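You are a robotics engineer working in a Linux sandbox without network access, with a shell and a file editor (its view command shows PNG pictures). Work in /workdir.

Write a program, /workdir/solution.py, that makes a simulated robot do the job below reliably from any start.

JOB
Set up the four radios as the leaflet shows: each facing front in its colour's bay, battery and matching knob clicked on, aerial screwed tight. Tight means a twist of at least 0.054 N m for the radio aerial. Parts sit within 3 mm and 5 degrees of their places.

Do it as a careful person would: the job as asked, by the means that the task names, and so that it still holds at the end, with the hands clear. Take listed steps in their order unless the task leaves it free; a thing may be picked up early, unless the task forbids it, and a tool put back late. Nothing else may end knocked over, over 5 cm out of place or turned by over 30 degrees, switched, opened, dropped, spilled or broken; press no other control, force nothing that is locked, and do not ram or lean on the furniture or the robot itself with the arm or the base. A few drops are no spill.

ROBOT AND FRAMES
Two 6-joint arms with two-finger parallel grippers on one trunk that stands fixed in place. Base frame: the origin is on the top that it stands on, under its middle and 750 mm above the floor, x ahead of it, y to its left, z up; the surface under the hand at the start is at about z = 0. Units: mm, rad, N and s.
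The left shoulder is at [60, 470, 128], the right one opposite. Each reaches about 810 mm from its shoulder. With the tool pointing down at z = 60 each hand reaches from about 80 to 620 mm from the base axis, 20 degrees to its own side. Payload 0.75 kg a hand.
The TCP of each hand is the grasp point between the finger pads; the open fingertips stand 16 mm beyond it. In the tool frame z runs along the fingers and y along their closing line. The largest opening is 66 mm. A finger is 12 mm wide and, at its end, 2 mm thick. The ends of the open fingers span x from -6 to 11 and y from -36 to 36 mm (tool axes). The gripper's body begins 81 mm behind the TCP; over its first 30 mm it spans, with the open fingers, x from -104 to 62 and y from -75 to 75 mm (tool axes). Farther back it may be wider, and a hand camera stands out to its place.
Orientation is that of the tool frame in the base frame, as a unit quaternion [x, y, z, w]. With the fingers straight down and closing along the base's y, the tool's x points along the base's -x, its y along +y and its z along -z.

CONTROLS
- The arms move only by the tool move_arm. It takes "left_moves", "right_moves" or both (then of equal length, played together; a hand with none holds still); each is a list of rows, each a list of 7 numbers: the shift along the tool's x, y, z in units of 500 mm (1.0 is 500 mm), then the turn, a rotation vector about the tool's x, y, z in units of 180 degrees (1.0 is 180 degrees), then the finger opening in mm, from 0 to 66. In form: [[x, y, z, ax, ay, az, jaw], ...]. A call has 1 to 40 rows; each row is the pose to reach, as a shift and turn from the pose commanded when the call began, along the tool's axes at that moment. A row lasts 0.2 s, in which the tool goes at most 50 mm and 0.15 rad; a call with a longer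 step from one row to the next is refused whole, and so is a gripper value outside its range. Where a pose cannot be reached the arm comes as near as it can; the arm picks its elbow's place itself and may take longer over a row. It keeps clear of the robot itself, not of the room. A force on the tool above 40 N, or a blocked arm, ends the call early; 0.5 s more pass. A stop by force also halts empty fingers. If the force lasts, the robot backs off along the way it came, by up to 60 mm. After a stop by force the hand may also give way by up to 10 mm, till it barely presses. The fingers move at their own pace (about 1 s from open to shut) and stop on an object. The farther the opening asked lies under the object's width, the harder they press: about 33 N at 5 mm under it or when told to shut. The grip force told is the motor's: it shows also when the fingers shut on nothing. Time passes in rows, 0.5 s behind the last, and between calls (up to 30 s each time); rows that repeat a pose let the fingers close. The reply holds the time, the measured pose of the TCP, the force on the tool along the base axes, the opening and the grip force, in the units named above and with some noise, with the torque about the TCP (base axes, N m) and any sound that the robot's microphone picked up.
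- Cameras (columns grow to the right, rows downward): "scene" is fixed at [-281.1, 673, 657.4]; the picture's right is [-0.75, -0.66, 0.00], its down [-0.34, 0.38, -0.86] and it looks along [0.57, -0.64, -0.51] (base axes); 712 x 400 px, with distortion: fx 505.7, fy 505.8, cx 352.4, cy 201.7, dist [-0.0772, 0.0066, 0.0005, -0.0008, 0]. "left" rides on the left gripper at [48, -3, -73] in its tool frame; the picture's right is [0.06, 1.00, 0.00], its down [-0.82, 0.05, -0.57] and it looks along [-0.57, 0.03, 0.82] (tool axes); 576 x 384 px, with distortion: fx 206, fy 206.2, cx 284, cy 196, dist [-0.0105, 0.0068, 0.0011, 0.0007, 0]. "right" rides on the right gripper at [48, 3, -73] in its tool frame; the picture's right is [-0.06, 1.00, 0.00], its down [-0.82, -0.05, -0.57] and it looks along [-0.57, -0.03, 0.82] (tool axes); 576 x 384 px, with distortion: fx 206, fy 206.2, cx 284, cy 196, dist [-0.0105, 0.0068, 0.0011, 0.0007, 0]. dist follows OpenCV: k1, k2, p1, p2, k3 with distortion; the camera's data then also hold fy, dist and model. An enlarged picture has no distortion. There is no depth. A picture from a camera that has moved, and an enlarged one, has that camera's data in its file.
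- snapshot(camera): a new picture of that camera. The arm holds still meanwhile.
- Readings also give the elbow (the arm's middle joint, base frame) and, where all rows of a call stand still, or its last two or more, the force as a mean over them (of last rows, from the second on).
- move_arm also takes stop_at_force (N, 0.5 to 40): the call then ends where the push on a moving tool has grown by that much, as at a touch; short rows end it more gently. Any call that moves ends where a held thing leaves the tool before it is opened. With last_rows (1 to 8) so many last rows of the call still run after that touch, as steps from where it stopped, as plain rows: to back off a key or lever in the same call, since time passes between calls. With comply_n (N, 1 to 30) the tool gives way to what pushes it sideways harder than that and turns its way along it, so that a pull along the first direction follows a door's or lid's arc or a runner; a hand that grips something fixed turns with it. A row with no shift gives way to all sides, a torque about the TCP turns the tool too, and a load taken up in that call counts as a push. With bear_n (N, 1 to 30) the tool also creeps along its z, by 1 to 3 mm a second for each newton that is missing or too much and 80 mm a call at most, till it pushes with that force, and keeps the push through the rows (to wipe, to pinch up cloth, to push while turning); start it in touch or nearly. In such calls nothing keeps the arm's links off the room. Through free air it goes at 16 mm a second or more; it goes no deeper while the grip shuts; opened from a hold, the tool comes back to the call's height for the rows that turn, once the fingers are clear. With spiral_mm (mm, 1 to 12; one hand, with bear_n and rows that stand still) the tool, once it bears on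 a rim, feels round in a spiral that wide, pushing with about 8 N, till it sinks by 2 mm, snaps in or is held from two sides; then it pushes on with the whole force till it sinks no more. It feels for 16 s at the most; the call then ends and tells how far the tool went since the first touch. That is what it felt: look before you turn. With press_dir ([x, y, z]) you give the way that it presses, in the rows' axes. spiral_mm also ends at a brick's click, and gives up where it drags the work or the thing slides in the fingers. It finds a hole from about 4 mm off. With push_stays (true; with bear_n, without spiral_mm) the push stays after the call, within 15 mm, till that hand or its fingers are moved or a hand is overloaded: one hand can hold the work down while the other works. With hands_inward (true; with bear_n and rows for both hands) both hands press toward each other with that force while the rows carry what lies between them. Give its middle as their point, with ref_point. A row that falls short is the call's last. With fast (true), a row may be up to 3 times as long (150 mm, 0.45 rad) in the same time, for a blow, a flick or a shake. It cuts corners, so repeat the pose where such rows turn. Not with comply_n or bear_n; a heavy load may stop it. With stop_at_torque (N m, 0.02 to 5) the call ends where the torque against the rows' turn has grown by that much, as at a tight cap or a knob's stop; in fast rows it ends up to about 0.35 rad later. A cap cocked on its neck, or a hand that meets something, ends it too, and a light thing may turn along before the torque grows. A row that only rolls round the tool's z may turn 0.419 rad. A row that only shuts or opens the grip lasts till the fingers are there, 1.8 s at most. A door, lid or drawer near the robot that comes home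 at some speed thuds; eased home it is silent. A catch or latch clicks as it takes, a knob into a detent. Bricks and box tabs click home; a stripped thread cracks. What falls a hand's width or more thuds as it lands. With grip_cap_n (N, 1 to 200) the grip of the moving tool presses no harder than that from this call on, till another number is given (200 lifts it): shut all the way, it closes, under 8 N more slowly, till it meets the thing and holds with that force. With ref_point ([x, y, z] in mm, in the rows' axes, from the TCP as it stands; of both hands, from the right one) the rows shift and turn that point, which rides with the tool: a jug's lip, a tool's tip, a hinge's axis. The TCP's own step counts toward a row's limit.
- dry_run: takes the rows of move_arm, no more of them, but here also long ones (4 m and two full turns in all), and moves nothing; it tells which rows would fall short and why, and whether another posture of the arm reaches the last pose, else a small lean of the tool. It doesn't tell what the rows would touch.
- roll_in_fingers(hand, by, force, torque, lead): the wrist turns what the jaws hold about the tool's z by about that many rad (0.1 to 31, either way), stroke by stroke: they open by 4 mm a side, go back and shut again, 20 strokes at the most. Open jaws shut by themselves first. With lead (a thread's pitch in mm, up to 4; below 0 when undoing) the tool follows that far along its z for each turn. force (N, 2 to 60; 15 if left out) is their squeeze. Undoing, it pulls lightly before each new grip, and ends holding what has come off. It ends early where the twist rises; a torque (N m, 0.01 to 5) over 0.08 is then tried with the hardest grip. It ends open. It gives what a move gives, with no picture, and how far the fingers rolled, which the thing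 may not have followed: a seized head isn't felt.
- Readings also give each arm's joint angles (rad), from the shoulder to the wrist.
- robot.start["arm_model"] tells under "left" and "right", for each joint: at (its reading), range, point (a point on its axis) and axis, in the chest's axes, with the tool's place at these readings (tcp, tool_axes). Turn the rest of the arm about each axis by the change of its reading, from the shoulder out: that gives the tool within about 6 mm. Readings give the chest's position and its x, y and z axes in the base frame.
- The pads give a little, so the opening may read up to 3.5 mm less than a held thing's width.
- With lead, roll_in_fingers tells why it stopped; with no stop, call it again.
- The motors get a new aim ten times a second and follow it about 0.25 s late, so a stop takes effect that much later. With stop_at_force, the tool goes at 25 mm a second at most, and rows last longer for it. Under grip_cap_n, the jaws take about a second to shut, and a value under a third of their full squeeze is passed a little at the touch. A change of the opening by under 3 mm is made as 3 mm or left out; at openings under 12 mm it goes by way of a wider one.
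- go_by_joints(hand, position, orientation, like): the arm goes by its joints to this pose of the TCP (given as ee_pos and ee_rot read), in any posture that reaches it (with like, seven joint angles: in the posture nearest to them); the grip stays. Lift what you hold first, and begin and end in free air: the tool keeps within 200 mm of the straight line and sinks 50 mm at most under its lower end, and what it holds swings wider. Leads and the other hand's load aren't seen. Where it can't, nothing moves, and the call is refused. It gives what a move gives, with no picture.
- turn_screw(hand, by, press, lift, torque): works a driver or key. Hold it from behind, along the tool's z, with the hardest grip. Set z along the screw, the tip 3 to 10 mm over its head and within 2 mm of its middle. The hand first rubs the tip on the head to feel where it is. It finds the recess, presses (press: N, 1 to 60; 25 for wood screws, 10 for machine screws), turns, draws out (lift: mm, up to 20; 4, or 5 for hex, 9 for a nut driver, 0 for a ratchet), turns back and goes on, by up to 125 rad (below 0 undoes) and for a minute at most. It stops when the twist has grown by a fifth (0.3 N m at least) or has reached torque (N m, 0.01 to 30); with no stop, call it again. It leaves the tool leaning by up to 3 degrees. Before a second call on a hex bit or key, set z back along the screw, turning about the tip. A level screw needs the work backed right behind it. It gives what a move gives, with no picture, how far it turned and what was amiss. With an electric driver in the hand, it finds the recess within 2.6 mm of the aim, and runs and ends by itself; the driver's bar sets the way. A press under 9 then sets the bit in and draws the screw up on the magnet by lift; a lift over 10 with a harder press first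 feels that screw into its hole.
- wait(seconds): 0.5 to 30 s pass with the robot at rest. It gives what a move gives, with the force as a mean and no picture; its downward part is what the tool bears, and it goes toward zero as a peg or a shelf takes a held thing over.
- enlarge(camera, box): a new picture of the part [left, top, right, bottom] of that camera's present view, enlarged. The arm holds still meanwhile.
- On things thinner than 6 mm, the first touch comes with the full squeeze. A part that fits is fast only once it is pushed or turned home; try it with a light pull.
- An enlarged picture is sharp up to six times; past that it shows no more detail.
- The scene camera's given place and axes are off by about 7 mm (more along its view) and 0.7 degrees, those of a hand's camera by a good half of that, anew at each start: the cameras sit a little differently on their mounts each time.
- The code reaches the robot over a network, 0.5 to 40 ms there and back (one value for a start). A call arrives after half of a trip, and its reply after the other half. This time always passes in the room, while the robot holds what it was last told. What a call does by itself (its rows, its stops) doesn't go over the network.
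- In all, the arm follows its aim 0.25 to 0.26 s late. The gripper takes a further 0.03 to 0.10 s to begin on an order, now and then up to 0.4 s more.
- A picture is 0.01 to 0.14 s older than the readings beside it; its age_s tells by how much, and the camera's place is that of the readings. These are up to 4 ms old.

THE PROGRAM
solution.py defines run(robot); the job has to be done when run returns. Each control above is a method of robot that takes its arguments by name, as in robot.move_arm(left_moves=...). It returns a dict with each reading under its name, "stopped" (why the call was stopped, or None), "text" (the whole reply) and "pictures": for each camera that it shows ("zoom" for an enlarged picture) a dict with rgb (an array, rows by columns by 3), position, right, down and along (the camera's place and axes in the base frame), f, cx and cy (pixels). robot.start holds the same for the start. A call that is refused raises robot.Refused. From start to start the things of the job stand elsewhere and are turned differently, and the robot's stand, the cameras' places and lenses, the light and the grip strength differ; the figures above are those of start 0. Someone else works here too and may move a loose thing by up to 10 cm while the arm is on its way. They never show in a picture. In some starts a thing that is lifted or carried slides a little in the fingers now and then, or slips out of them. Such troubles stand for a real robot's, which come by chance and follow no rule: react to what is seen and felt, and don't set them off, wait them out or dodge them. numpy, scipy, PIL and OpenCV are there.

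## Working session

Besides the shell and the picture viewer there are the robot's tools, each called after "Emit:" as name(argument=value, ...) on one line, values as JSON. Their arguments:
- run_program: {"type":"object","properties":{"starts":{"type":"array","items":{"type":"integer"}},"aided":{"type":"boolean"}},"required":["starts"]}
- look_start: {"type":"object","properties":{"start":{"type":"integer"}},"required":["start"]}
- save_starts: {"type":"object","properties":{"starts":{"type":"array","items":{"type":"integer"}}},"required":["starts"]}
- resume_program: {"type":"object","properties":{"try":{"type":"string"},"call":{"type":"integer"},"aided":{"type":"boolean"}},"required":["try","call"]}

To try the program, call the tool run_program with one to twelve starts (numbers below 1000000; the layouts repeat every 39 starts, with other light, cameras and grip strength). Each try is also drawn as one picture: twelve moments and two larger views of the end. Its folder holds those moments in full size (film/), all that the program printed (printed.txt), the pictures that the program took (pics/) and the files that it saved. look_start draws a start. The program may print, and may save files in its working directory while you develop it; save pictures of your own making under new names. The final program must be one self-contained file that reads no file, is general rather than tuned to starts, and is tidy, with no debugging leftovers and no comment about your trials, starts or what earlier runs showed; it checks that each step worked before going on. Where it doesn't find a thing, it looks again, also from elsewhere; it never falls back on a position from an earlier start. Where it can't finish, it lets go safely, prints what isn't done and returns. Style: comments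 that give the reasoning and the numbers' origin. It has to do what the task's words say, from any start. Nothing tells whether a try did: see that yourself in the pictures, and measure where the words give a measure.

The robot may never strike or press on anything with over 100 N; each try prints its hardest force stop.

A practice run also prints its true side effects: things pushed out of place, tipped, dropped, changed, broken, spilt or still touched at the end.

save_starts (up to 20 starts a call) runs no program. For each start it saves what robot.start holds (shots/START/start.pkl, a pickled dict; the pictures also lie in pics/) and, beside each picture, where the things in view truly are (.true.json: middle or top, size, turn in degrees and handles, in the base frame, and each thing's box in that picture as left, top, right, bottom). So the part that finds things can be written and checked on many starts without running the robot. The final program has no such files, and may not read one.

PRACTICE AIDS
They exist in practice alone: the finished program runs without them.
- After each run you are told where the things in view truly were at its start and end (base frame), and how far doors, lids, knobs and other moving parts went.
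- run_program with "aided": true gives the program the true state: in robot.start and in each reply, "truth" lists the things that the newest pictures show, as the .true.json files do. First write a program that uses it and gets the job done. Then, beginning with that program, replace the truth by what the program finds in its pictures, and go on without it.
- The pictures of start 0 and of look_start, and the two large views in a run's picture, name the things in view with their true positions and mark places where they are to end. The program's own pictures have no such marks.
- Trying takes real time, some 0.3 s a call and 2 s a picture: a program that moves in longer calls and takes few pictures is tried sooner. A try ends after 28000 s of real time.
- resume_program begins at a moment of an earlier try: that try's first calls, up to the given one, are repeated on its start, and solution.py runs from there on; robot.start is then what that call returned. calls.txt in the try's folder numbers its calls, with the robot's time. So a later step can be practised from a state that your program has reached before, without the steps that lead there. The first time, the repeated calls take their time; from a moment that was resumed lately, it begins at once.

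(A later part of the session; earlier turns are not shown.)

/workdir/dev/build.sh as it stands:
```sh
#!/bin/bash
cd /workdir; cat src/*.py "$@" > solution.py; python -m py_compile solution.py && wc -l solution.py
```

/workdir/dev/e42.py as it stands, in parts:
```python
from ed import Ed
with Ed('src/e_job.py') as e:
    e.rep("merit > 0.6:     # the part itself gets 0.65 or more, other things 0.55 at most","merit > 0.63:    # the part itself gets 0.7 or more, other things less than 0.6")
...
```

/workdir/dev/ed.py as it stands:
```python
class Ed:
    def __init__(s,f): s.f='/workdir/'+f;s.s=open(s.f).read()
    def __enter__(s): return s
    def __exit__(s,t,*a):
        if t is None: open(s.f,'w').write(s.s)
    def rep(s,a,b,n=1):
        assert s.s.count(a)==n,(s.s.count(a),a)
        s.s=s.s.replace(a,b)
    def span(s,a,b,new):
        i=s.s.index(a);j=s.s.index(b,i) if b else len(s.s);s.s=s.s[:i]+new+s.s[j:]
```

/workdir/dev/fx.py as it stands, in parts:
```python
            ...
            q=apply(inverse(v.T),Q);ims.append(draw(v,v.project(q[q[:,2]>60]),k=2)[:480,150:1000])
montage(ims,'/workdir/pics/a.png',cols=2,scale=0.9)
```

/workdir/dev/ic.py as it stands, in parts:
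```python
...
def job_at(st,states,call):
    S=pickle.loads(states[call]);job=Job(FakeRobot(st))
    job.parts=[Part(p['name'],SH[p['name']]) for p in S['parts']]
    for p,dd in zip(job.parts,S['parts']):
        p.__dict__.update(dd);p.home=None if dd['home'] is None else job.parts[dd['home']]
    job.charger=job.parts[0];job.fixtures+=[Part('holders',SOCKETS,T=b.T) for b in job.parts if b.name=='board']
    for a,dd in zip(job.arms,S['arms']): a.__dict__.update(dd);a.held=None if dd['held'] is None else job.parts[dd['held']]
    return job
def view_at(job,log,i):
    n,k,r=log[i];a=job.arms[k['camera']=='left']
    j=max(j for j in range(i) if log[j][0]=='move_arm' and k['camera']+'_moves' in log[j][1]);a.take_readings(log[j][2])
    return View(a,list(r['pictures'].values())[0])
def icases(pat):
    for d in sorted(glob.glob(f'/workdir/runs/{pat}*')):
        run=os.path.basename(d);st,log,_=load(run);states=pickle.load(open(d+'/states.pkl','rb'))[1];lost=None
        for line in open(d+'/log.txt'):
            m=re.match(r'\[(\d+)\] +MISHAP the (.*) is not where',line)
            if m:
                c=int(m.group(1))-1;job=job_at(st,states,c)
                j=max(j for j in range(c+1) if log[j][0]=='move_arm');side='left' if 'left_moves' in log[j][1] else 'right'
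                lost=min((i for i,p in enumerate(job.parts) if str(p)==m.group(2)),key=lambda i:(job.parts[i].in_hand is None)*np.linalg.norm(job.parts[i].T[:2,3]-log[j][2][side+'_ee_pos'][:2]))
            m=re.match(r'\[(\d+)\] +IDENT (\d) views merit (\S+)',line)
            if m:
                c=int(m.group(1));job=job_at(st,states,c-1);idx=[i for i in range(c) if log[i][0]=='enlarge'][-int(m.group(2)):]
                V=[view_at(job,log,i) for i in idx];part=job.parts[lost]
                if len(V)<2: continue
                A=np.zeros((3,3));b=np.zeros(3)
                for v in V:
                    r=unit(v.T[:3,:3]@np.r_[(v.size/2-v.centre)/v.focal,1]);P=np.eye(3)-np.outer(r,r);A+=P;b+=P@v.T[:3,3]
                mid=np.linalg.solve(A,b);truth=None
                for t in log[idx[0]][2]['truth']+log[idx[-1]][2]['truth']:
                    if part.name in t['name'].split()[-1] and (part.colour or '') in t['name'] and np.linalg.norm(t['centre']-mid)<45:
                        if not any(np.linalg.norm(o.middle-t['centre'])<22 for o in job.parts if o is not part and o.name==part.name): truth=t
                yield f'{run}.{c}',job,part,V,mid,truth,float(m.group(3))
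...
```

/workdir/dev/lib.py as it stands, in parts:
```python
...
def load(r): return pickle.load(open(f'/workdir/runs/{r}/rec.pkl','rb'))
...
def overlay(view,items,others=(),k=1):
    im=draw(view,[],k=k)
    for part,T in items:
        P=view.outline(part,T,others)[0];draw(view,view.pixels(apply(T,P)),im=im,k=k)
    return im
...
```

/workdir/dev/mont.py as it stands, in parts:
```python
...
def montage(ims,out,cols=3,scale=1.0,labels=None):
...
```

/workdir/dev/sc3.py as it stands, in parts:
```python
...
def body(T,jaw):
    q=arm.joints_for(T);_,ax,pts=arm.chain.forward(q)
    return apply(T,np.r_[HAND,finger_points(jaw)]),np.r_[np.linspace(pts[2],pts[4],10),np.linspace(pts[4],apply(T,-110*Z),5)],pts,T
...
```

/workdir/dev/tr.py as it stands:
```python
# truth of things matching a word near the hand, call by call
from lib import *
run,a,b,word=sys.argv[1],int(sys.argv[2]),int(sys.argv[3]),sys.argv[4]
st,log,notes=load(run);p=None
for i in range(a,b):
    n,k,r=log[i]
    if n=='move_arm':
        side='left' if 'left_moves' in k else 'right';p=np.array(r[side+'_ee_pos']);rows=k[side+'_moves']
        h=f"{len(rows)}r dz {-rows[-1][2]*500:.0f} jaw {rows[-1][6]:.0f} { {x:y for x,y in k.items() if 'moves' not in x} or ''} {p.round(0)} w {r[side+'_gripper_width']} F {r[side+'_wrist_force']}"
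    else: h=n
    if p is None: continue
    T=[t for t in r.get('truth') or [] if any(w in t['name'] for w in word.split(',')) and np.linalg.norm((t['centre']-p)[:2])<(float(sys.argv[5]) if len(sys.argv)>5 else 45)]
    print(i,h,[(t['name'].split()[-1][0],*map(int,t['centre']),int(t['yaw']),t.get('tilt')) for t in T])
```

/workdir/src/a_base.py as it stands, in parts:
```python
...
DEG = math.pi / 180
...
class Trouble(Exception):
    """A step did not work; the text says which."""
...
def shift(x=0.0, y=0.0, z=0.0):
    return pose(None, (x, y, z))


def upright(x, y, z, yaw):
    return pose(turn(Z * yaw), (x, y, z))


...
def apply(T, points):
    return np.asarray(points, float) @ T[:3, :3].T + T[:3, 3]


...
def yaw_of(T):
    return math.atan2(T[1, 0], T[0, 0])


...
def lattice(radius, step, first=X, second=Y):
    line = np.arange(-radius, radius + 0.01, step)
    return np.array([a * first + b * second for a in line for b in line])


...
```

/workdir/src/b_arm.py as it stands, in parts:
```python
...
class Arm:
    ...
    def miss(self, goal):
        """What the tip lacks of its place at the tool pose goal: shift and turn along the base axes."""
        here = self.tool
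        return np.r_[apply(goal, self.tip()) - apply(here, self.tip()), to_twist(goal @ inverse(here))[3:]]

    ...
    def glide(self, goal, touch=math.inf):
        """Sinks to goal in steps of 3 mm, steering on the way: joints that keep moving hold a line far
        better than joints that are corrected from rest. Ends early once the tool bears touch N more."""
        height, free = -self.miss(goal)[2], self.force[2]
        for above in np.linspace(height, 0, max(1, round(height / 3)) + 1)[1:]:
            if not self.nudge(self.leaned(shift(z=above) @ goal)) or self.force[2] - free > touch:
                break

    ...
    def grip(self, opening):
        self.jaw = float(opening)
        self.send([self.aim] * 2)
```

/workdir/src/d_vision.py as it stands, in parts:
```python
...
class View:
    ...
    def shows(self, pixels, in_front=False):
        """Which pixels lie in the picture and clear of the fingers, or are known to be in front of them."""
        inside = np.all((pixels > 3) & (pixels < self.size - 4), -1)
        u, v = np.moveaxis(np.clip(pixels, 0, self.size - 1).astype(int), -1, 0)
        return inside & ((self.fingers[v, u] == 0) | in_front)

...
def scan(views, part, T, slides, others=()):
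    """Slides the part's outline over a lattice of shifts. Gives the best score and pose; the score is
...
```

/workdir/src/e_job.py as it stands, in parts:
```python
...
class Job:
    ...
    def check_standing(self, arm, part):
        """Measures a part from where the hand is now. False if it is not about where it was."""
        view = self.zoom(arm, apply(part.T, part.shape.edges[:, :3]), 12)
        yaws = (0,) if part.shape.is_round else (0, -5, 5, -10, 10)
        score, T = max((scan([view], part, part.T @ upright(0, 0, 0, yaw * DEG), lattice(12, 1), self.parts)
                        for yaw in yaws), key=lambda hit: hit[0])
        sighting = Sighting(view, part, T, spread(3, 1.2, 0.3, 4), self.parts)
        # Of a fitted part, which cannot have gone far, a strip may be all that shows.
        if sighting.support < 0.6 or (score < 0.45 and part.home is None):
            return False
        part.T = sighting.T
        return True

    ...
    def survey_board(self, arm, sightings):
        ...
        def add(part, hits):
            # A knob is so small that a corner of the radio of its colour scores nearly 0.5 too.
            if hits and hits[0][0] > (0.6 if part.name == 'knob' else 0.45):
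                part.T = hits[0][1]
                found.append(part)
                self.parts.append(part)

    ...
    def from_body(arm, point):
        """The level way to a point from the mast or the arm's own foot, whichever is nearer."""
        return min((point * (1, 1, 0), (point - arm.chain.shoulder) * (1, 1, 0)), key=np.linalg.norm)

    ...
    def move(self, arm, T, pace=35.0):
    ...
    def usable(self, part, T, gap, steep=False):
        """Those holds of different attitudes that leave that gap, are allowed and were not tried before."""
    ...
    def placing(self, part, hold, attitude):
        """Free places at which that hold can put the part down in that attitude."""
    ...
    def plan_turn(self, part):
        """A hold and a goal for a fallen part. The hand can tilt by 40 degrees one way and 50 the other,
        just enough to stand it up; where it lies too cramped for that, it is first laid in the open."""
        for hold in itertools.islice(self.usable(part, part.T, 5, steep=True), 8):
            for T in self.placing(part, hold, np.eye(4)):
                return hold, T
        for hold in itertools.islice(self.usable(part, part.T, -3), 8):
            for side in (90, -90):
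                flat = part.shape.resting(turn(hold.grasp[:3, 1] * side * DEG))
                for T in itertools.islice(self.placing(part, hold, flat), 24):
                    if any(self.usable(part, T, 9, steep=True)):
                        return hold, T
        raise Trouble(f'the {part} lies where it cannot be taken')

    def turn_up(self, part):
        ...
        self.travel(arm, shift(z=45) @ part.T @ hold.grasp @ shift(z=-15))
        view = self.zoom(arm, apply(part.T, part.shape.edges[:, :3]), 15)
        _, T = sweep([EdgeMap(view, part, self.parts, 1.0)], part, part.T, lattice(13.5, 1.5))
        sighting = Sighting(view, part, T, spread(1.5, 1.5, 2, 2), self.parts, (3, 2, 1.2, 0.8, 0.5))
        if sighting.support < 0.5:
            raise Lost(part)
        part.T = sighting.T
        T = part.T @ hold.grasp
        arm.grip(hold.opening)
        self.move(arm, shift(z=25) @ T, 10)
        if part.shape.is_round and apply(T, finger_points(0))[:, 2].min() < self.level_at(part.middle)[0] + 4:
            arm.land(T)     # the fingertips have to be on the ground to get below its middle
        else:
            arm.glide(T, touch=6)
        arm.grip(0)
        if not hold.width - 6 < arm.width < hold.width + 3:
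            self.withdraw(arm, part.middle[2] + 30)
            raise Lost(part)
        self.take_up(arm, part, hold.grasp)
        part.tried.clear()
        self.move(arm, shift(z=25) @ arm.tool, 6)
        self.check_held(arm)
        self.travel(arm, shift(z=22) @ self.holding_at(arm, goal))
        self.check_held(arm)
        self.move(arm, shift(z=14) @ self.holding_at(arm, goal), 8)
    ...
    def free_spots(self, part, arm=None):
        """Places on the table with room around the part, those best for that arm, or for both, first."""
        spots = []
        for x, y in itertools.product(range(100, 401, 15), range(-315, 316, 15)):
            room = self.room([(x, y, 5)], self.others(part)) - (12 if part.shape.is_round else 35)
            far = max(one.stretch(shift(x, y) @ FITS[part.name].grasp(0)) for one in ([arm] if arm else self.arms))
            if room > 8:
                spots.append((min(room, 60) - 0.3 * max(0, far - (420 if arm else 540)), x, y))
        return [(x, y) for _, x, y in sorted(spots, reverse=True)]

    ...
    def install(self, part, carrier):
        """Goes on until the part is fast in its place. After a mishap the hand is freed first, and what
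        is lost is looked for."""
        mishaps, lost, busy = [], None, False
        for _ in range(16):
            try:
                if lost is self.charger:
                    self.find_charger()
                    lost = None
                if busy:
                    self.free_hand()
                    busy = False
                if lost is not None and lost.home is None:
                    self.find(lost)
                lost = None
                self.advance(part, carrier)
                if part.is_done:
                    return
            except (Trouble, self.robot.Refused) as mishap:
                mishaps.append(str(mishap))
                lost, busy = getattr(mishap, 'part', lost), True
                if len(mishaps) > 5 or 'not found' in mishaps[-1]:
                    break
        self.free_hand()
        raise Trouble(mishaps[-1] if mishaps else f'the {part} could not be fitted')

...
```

```bash
cd /workdir/dev; python - <<'E'
from ed import Ed
with Ed('src/e_job.py') as e:
    e.rep("""            # A knob is so small that a corner of the radio of its colour scores nearly 0.5 too.
            if hits and hits[0][0] > (0.6 if part.name == 'knob' else 0.45):""",
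"""            # A knob is so small that a corner of the radio of its colour scores up to 0.6 too.
            if hits and hits[0][0] > (0.72 if part.name == 'knob' else 0.45):""")
    e.rep("""            if room > 8:
                spots.append((min(room, 60) - 0.3 * max(0, far - (420 if arm else 540)), x, y))""",
"""            # One arm is asked about for a tilted hand, which needs more room from the robot's body.
            cramped = max(0, 210 - np.linalg.norm(self.from_body(arm, np.array([x, y, 0])))) if arm else 0
            if room > 8:
                spots.append((min(room, 60) - 0.3 * max(0, far - (420 if arm else 540)) - 0.7 * cramped, x, y))""")
    e.rep("""                for T in itertools.islice(self.placing(part, hold, flat), 24):
                    if any(self.usable(part, T, 9, steep=True)):""",
"""                elsewhere = (T for T in self.placing(part, hold, flat)
                             if np.linalg.norm(apply(T, part.shape.middle) - part.middle) > 30)
                for T in itertools.islice(elsewhere, 24):
                    if any(self.usable(part, T, 9, steep=True)):""")
E
cat > fs.py <<'E'
from ic import *
ims=[]
for d in sorted(glob.glob('/workdir/runs/030*'))+sorted(glob.glob('/workdir/runs/027*')):
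    run=os.path.basename(d);st,states=pickle.load(open(d+'/states.pkl','rb'));job=job_at(st,states,100)
    im=np.full((500,1000,3),255,np.uint8);P=lambda p:(int(500-p[1]),int(450-p[0]))
    for t in job.parts+job.fixtures[:1]:
        for h in t.shape.hulls: cv2.polylines(im,[cv2.convexHull(np.array([P(p) for p in apply(t.T,h)]))],True,(0,0,0),1)
    for nm,r in(('battery',7),('knob',3)):
      part=[p for p in job.parts if p.name==nm][0]
      for arm,c in zip(job.arms,((255,0,0),(0,0,255))):
        for k,s in enumerate(job.free_spots(part,arm)[:30]): cv2.circle(im,P(s),r,c,-1 if k<3 else 1)
    cv2.putText(im,run,(10,30),0,1,(0,0,0),2);ims.append(cv2.resize(im,None,fx=.5,fy=.5,interpolation=cv2.INTER_AREA))
cv2.imwrite('/workdir/pics/a.png',np.vstack([np.hstack(ims[k:k+4]) for k in range(0,16,4)])[...,::-1])
E
python fs.py
```

```text
(no output)
```

View /workdir/pics/a.png

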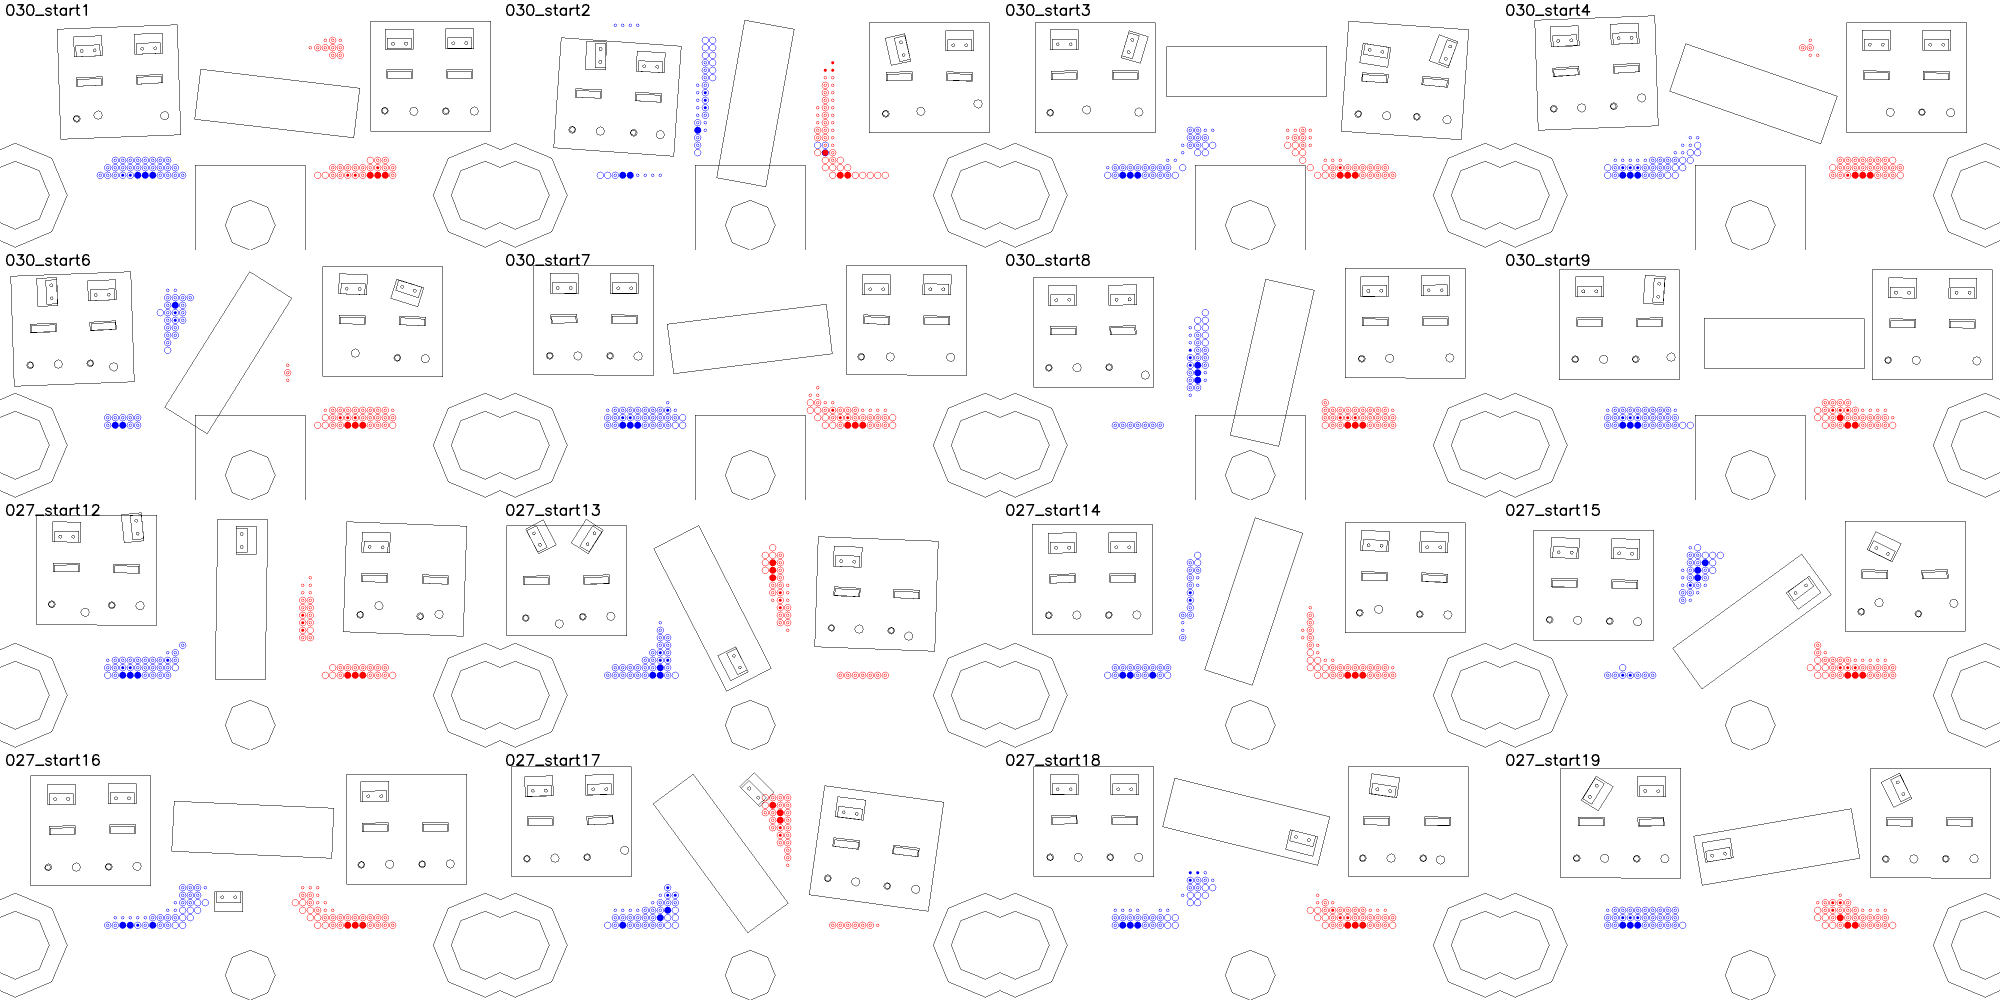

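```bash
cd /workdir; grep "^\[5[3-9][0-9]\]\|^\[6[0-6][0-9]\]" runs/034_start6/log.txt | grep -v "not allowed" | cut -c1-210 | head -50; cd dev;  python tr.py 034_start6 555 570 battery 120
```

```text
[532]     glide [-0.4 -1.  -0.3] [-0.4 -0.3 -0. ] [0.6 0.1 2. ]
[535]     sight 84 battery held sup 0.82 n 145 d [ 1.1  0.1 -0.2 -0.2 -0.7  0.1]
[535]   picked True right battery w 51.2 [ 2.4 -1.1 87.9]
[536] DROP battery
[537]   MISHAP the battery is not where it was __init__ dropped
[560]   IDENT 4 views merit 0.91 [ 265.5 -323.8   34.9] tilt 91
[560]   FOUND AGAIN battery [ 265.5 -323.8   34.9] tilt 91 yaw -86 buried 0.0
[563]   TURN battery right merit 3.8 open 66 pick z [ 1.8 -0.5 -9.8] x up 0.17 goal [ 92.  -50.2   8.5] tilt 90 z [-0.8  1.4 -9.9]
[566]     sight 85 battery  sup 0.84 n 90 d [-1.2 -0.4  1.2 -0.4 -0.2 -0.2]
[568]   !! move_arm ['stopped in row 5 (right hand): the force on the tool passed its limit at 46 N (the readings are from after the stop); the commanded pose is now the measured one']
[568]   MISHAP the right arm was stopped on its way move turn_up
[579]   TURN battery right merit 4.3 open 66 pick z [ 5.  -0.2 -8.6] x up 0.50 goal [139.8 -82.    8.5] tilt 90 z [ 4.3  2.5 -8.7]
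[583]     sight 86 battery  sup 0.81 n 112 d [ 0.3  1.5 -1.4  2.4 -0.6  1.7]
[593]     glide [-0.8 -2.1 -8.9] [-0.7  0.5  0.3] [-5.5 -9.6 24.8]
[596]     sight 87 battery held sup 0.76 n 82 d [-4.  -1.8 -1.6 -2.4  2.9  2.2]
[600]     sight 88 battery held sup 0.93 n 87 d [-1.6  0.5 -0.1  0.9  0.8 -0.3]
[609]      landed [ 1.1 -1.9  1.3] [ 0.8 -0.8  0.3] F [ 0.2 -1.5  2.2]
[614]   TURN battery right merit 14.9 open 66 pick z [ 5.6  3.2 -7.7] x up 0.64 goal [115. -90.   0.] tilt 0 z [ 6.6  3.8 -6.4]
[618]     sight 89 battery  sup 0.62 n 143 d [ 0.5  1.2  0.1  1.6 -0.6 -0.5]
[628]     glide [ 1.9 -0.1 -0.4] [ 0.4 -0.8 -0.5] [-1.8 -0.1  4.4]
[631]     sight 90 battery held sup 0.78 n 117 d [-1.1  0.3 -0.6 -0.2  0.7 -2. ]
[636]     sight 91 battery held sup 0.80 n 117 d [ 0.5 -0.2  0.2 -1.6 -0.3 -0.8]
[645]      landed [-0.3 -2.3 -2.3] [-0.2  0.1 -0.3] F [ 0.6 -0.3  7.9]
[656]     sight 92 battery  sup 0.80 n 133 d [-2.8  1.  -1.3  0.2 -0.2  3.8]
[656]   MISHAP the battery is not where it was __init__ pick
555 12r dz 0 jaw 66  [ 272. -318.  196.] w 66.0 F [-0.4, 0.2, 0.1] [('b', 257, -322, 33, -86, 90)]
556 enlarge [('b', 257, -322, 33, -86, 90)]
557 dry_run [('b', 257, -322, 33, -86, 90)]
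558 18r dz -8 jaw 66  [ 258. -344.  193.] w 66.0 F [3.0, 1.3, 1.1] [('b', 257, -322, 33, -86, 90)]
559 enlarge [('b', 257, -322, 33, -86, 90)]
560 dry_run [('b', 257, -322, 33, -86, 90)]
561 dry_run [('b', 257, -322, 33, -86, 90)]
562 dry_run [('b', 257, -322, 33, -86, 90)]
563 20r dz -39 jaw 66  [ 223. -331.  156.] w 66.0 F [1.8, 1.3, 1.0] [('b', 257, -322, 33, -86, 90)]
564 5r dz -63 jaw 66  [ 217. -328.   97.] w 66.0 F [0.0, 0.0, 1.5] [('b', 257, -322, 33, -86, 90)]
565 enlarge [('b', 257, -322, 33, -86, 90)]
566 2r dz -0 jaw 66  [ 216. -328.   96.] w 66.0 F [0.3, 0.2, 1.3] [('b', 257, -322, 33, -86, 90)]
567 5r dz -35 jaw 66  [ 227. -320.   85.] w 66.0 F [-0.3, -0.5, 5.5] [('b', 257, -322, 33, -86, 90)]
568 1r dz 3 jaw 66  [ 226. -320.   88.] w 66.0 F [0.6, -0.7, -3.6] [('b', 257, -322, 33, -86, 90)]
569 2r dz -0 jaw 66  [ 226. -320.   88.] w 66.0 F [0.0, -1.0, -1.7] [('b', 257, -322, 33, -86, 90)]
```

```bash
cd /workdir/dev; python - <<'E'
from ic import *
run='034_start6';st,log,notes=load(run);states=pickle.load(open(f'/workdir/runs/{run}/states.pkl','rb'))[1]
ims=[]
for i in (556,565,582,655):
    job=job_at(st,states,i+1);v=view_at(job,log,i)
    ims.append(overlay(v,[(p,p.T) for p in job.parts if p.name in('battery','aerial','knob')],job.parts))
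    print(i,[(t['name'][:14],*map(round,t['centre']),round(t['yaw']),t.get('tilt')) for t in log[i][2]['truth'] if 'batt' in t['name']])
montage(ims,'pics/a.png',labels=['556','565','582','655'])
job=job_at(st,states,656);v=view_at(job,log,655);part=min((p for p in job.parts if p.name=='battery'),key=lambda p:np.linalg.norm(p.T[:2,3]-(115,-90)))
print(part.T[:3,3],yaw_of(part.T)/DEG)
for yaw in (0,-5,5,-10,10): 
    s,T=scan([v],part,part.T@upright(0,0,0,yaw*DEG),lattice(12,1),job.parts);print(yaw,s,T[:3,3])
E
```

```text
556 [('radio battery', 257, -322, 33, -86, 90), ('radio battery', 283, 416, 55, -88, 0), ('radio battery', 281, 46, 64, -32, 1), ('radio battery', 287, 296, 55, -88, 0)]
565 [('radio battery', 257, -322, 33, -86, 90), ('radio battery', 283, 416, 55, -88, 0), ('radio battery', 281, 46, 64, -32, 1), ('radio battery', 287, 296, 55, -88, 0)]
582 [('radio battery', 257, -322, 33, -86, 90), ('radio battery', 283, 416, 55, -88, 0), ('radio battery', 281, 46, 64, -32, 1), ('radio battery', 287, 296, 55, -88, 0)]
655 [('radio battery', 106, -89, 46, 124, 0), ('radio battery', 283, 416, 55, -88, 0), ('radio battery', 281, 46, 64, -32, 1), ('radio battery', 287, 296, 55, -88, 0)]
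[115.17 -87.82   0.  ] 119.99999999999999
0 0.4420616378448258 [116.17 -90.82   0.  ]
-5 0.3961104961853413 [115.17 -87.82   0.  ]
5 0.4482478785305334 [116.17 -90.82   0.  ]
-10 0.3595505933607836 [119.17 -88.82   0.  ]
10 0.3939205045169955 [115.17 -91.82   0.  ]
```

View /workdir/pics/a.png

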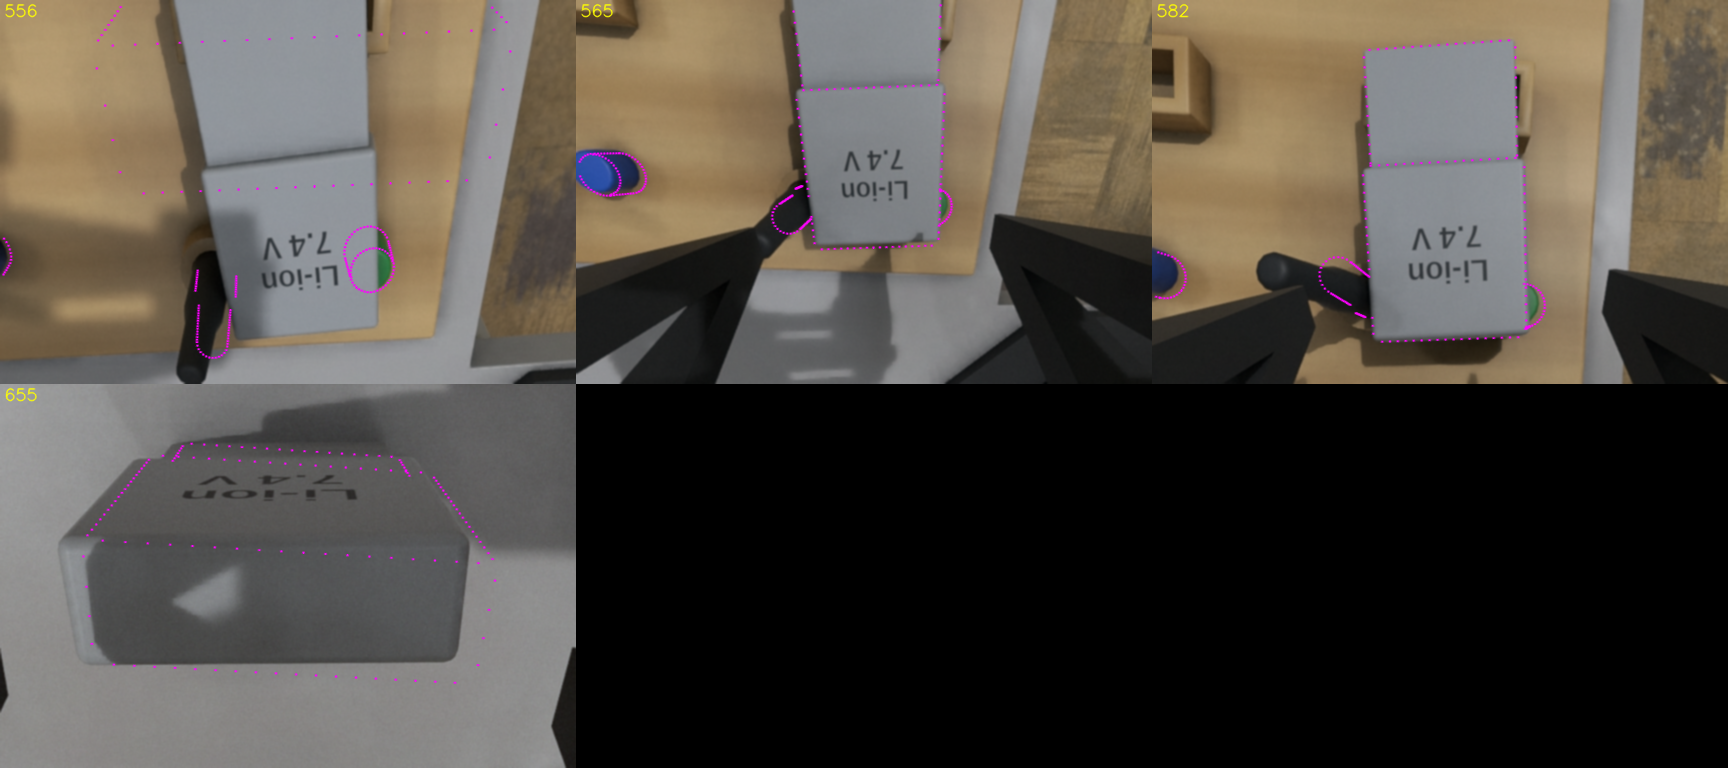

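```bash
cd /workdir/dev; python - <<'E'
from ed import Ed
with Ed('src/e_job.py') as e:
    e.rep("""        # Of a fitted part, which cannot have gone far, a strip may be all that shows.
        if sighting.support < 0.6 or (score < 0.45 and part.home is None):""",
"""        # Of a fitted part, which cannot have gone far, a strip may be all that shows. Grey on the grey
        # table scores 0.58 at best.
        if sighting.support < 0.6 or (score < (0.35 if part.tint == 'grey' else 0.45) and part.home is None):""")
    e.rep("""        arm.grip(hold.opening)
        self.move(arm, shift(z=25) @ T, 10)
        if part.shape.is_round""","""        arm.grip(hold.opening)
        if part.shape.is_round""")
    e.rep("""            arm.glide(T, touch=6)
        arm.grip(0)
        if not hold.width""","""            arm.glide(T, touch=6)
        if arm.miss(T)[2] > -10:    # else a finger has come down on something
            arm.grip(0)
        if not hold.width""")
    e.rep("""        raise Trouble(mishaps[-1] if mishaps else f'the {part} could not be fitted')""",
"""        raise Trouble('; '.join([f'the {part} could not be fitted', *dict.fromkeys(mishaps)]))""")
E
grep -n "def land" -A14 ../src/b_arm.py; ./build.sh dev/hook.py
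```

```text
263:    def land(self, goal):
264-        """Sinks to goal, or up to 10 mm beyond, until the hand stands still and bears on something. The
265-        last step is taken back, so that little push is left when the fingers open or shut."""
266-        free = self.force[2]
267-        for above in np.arange(-self.miss(goal)[2] - 2.5, -10, -2.5):
268-            height, aim = self.tool[2, 3], self.aim_q
269-            self.nudge(self.leaned(shift(z=above) @ goal))
270-            # Friction alone can look like a light touch, so one counts only near the goal.
271-            if height - self.tool[2, 3] < 1.0 and self.force[2] - free > (2.5 if above < 4 else 7):
272-                self.command([aim])
273-                break
274-
275-    def leads(self, force):
276-        """By how much the joints' commands have to lead for the tip to push straight down with that force.
277-        A command that only lay deeper would make the soft joints push outward too."""
2159 solution.py
```

```bash
cd /workdir/dev; python - <<'E'
from ed import Ed
with Ed('src/e_job.py') as e:
    e.rep("""        arm.grip(hold.opening)
        if part.shape.is_round""","""        arm.grip(hold.opening)
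        self.move(arm, shift(z=50) @ T, 10)
        if part.shape.is_round""")
E
./build.sh dev/hook.py
```

```text
2160 solution.py
```

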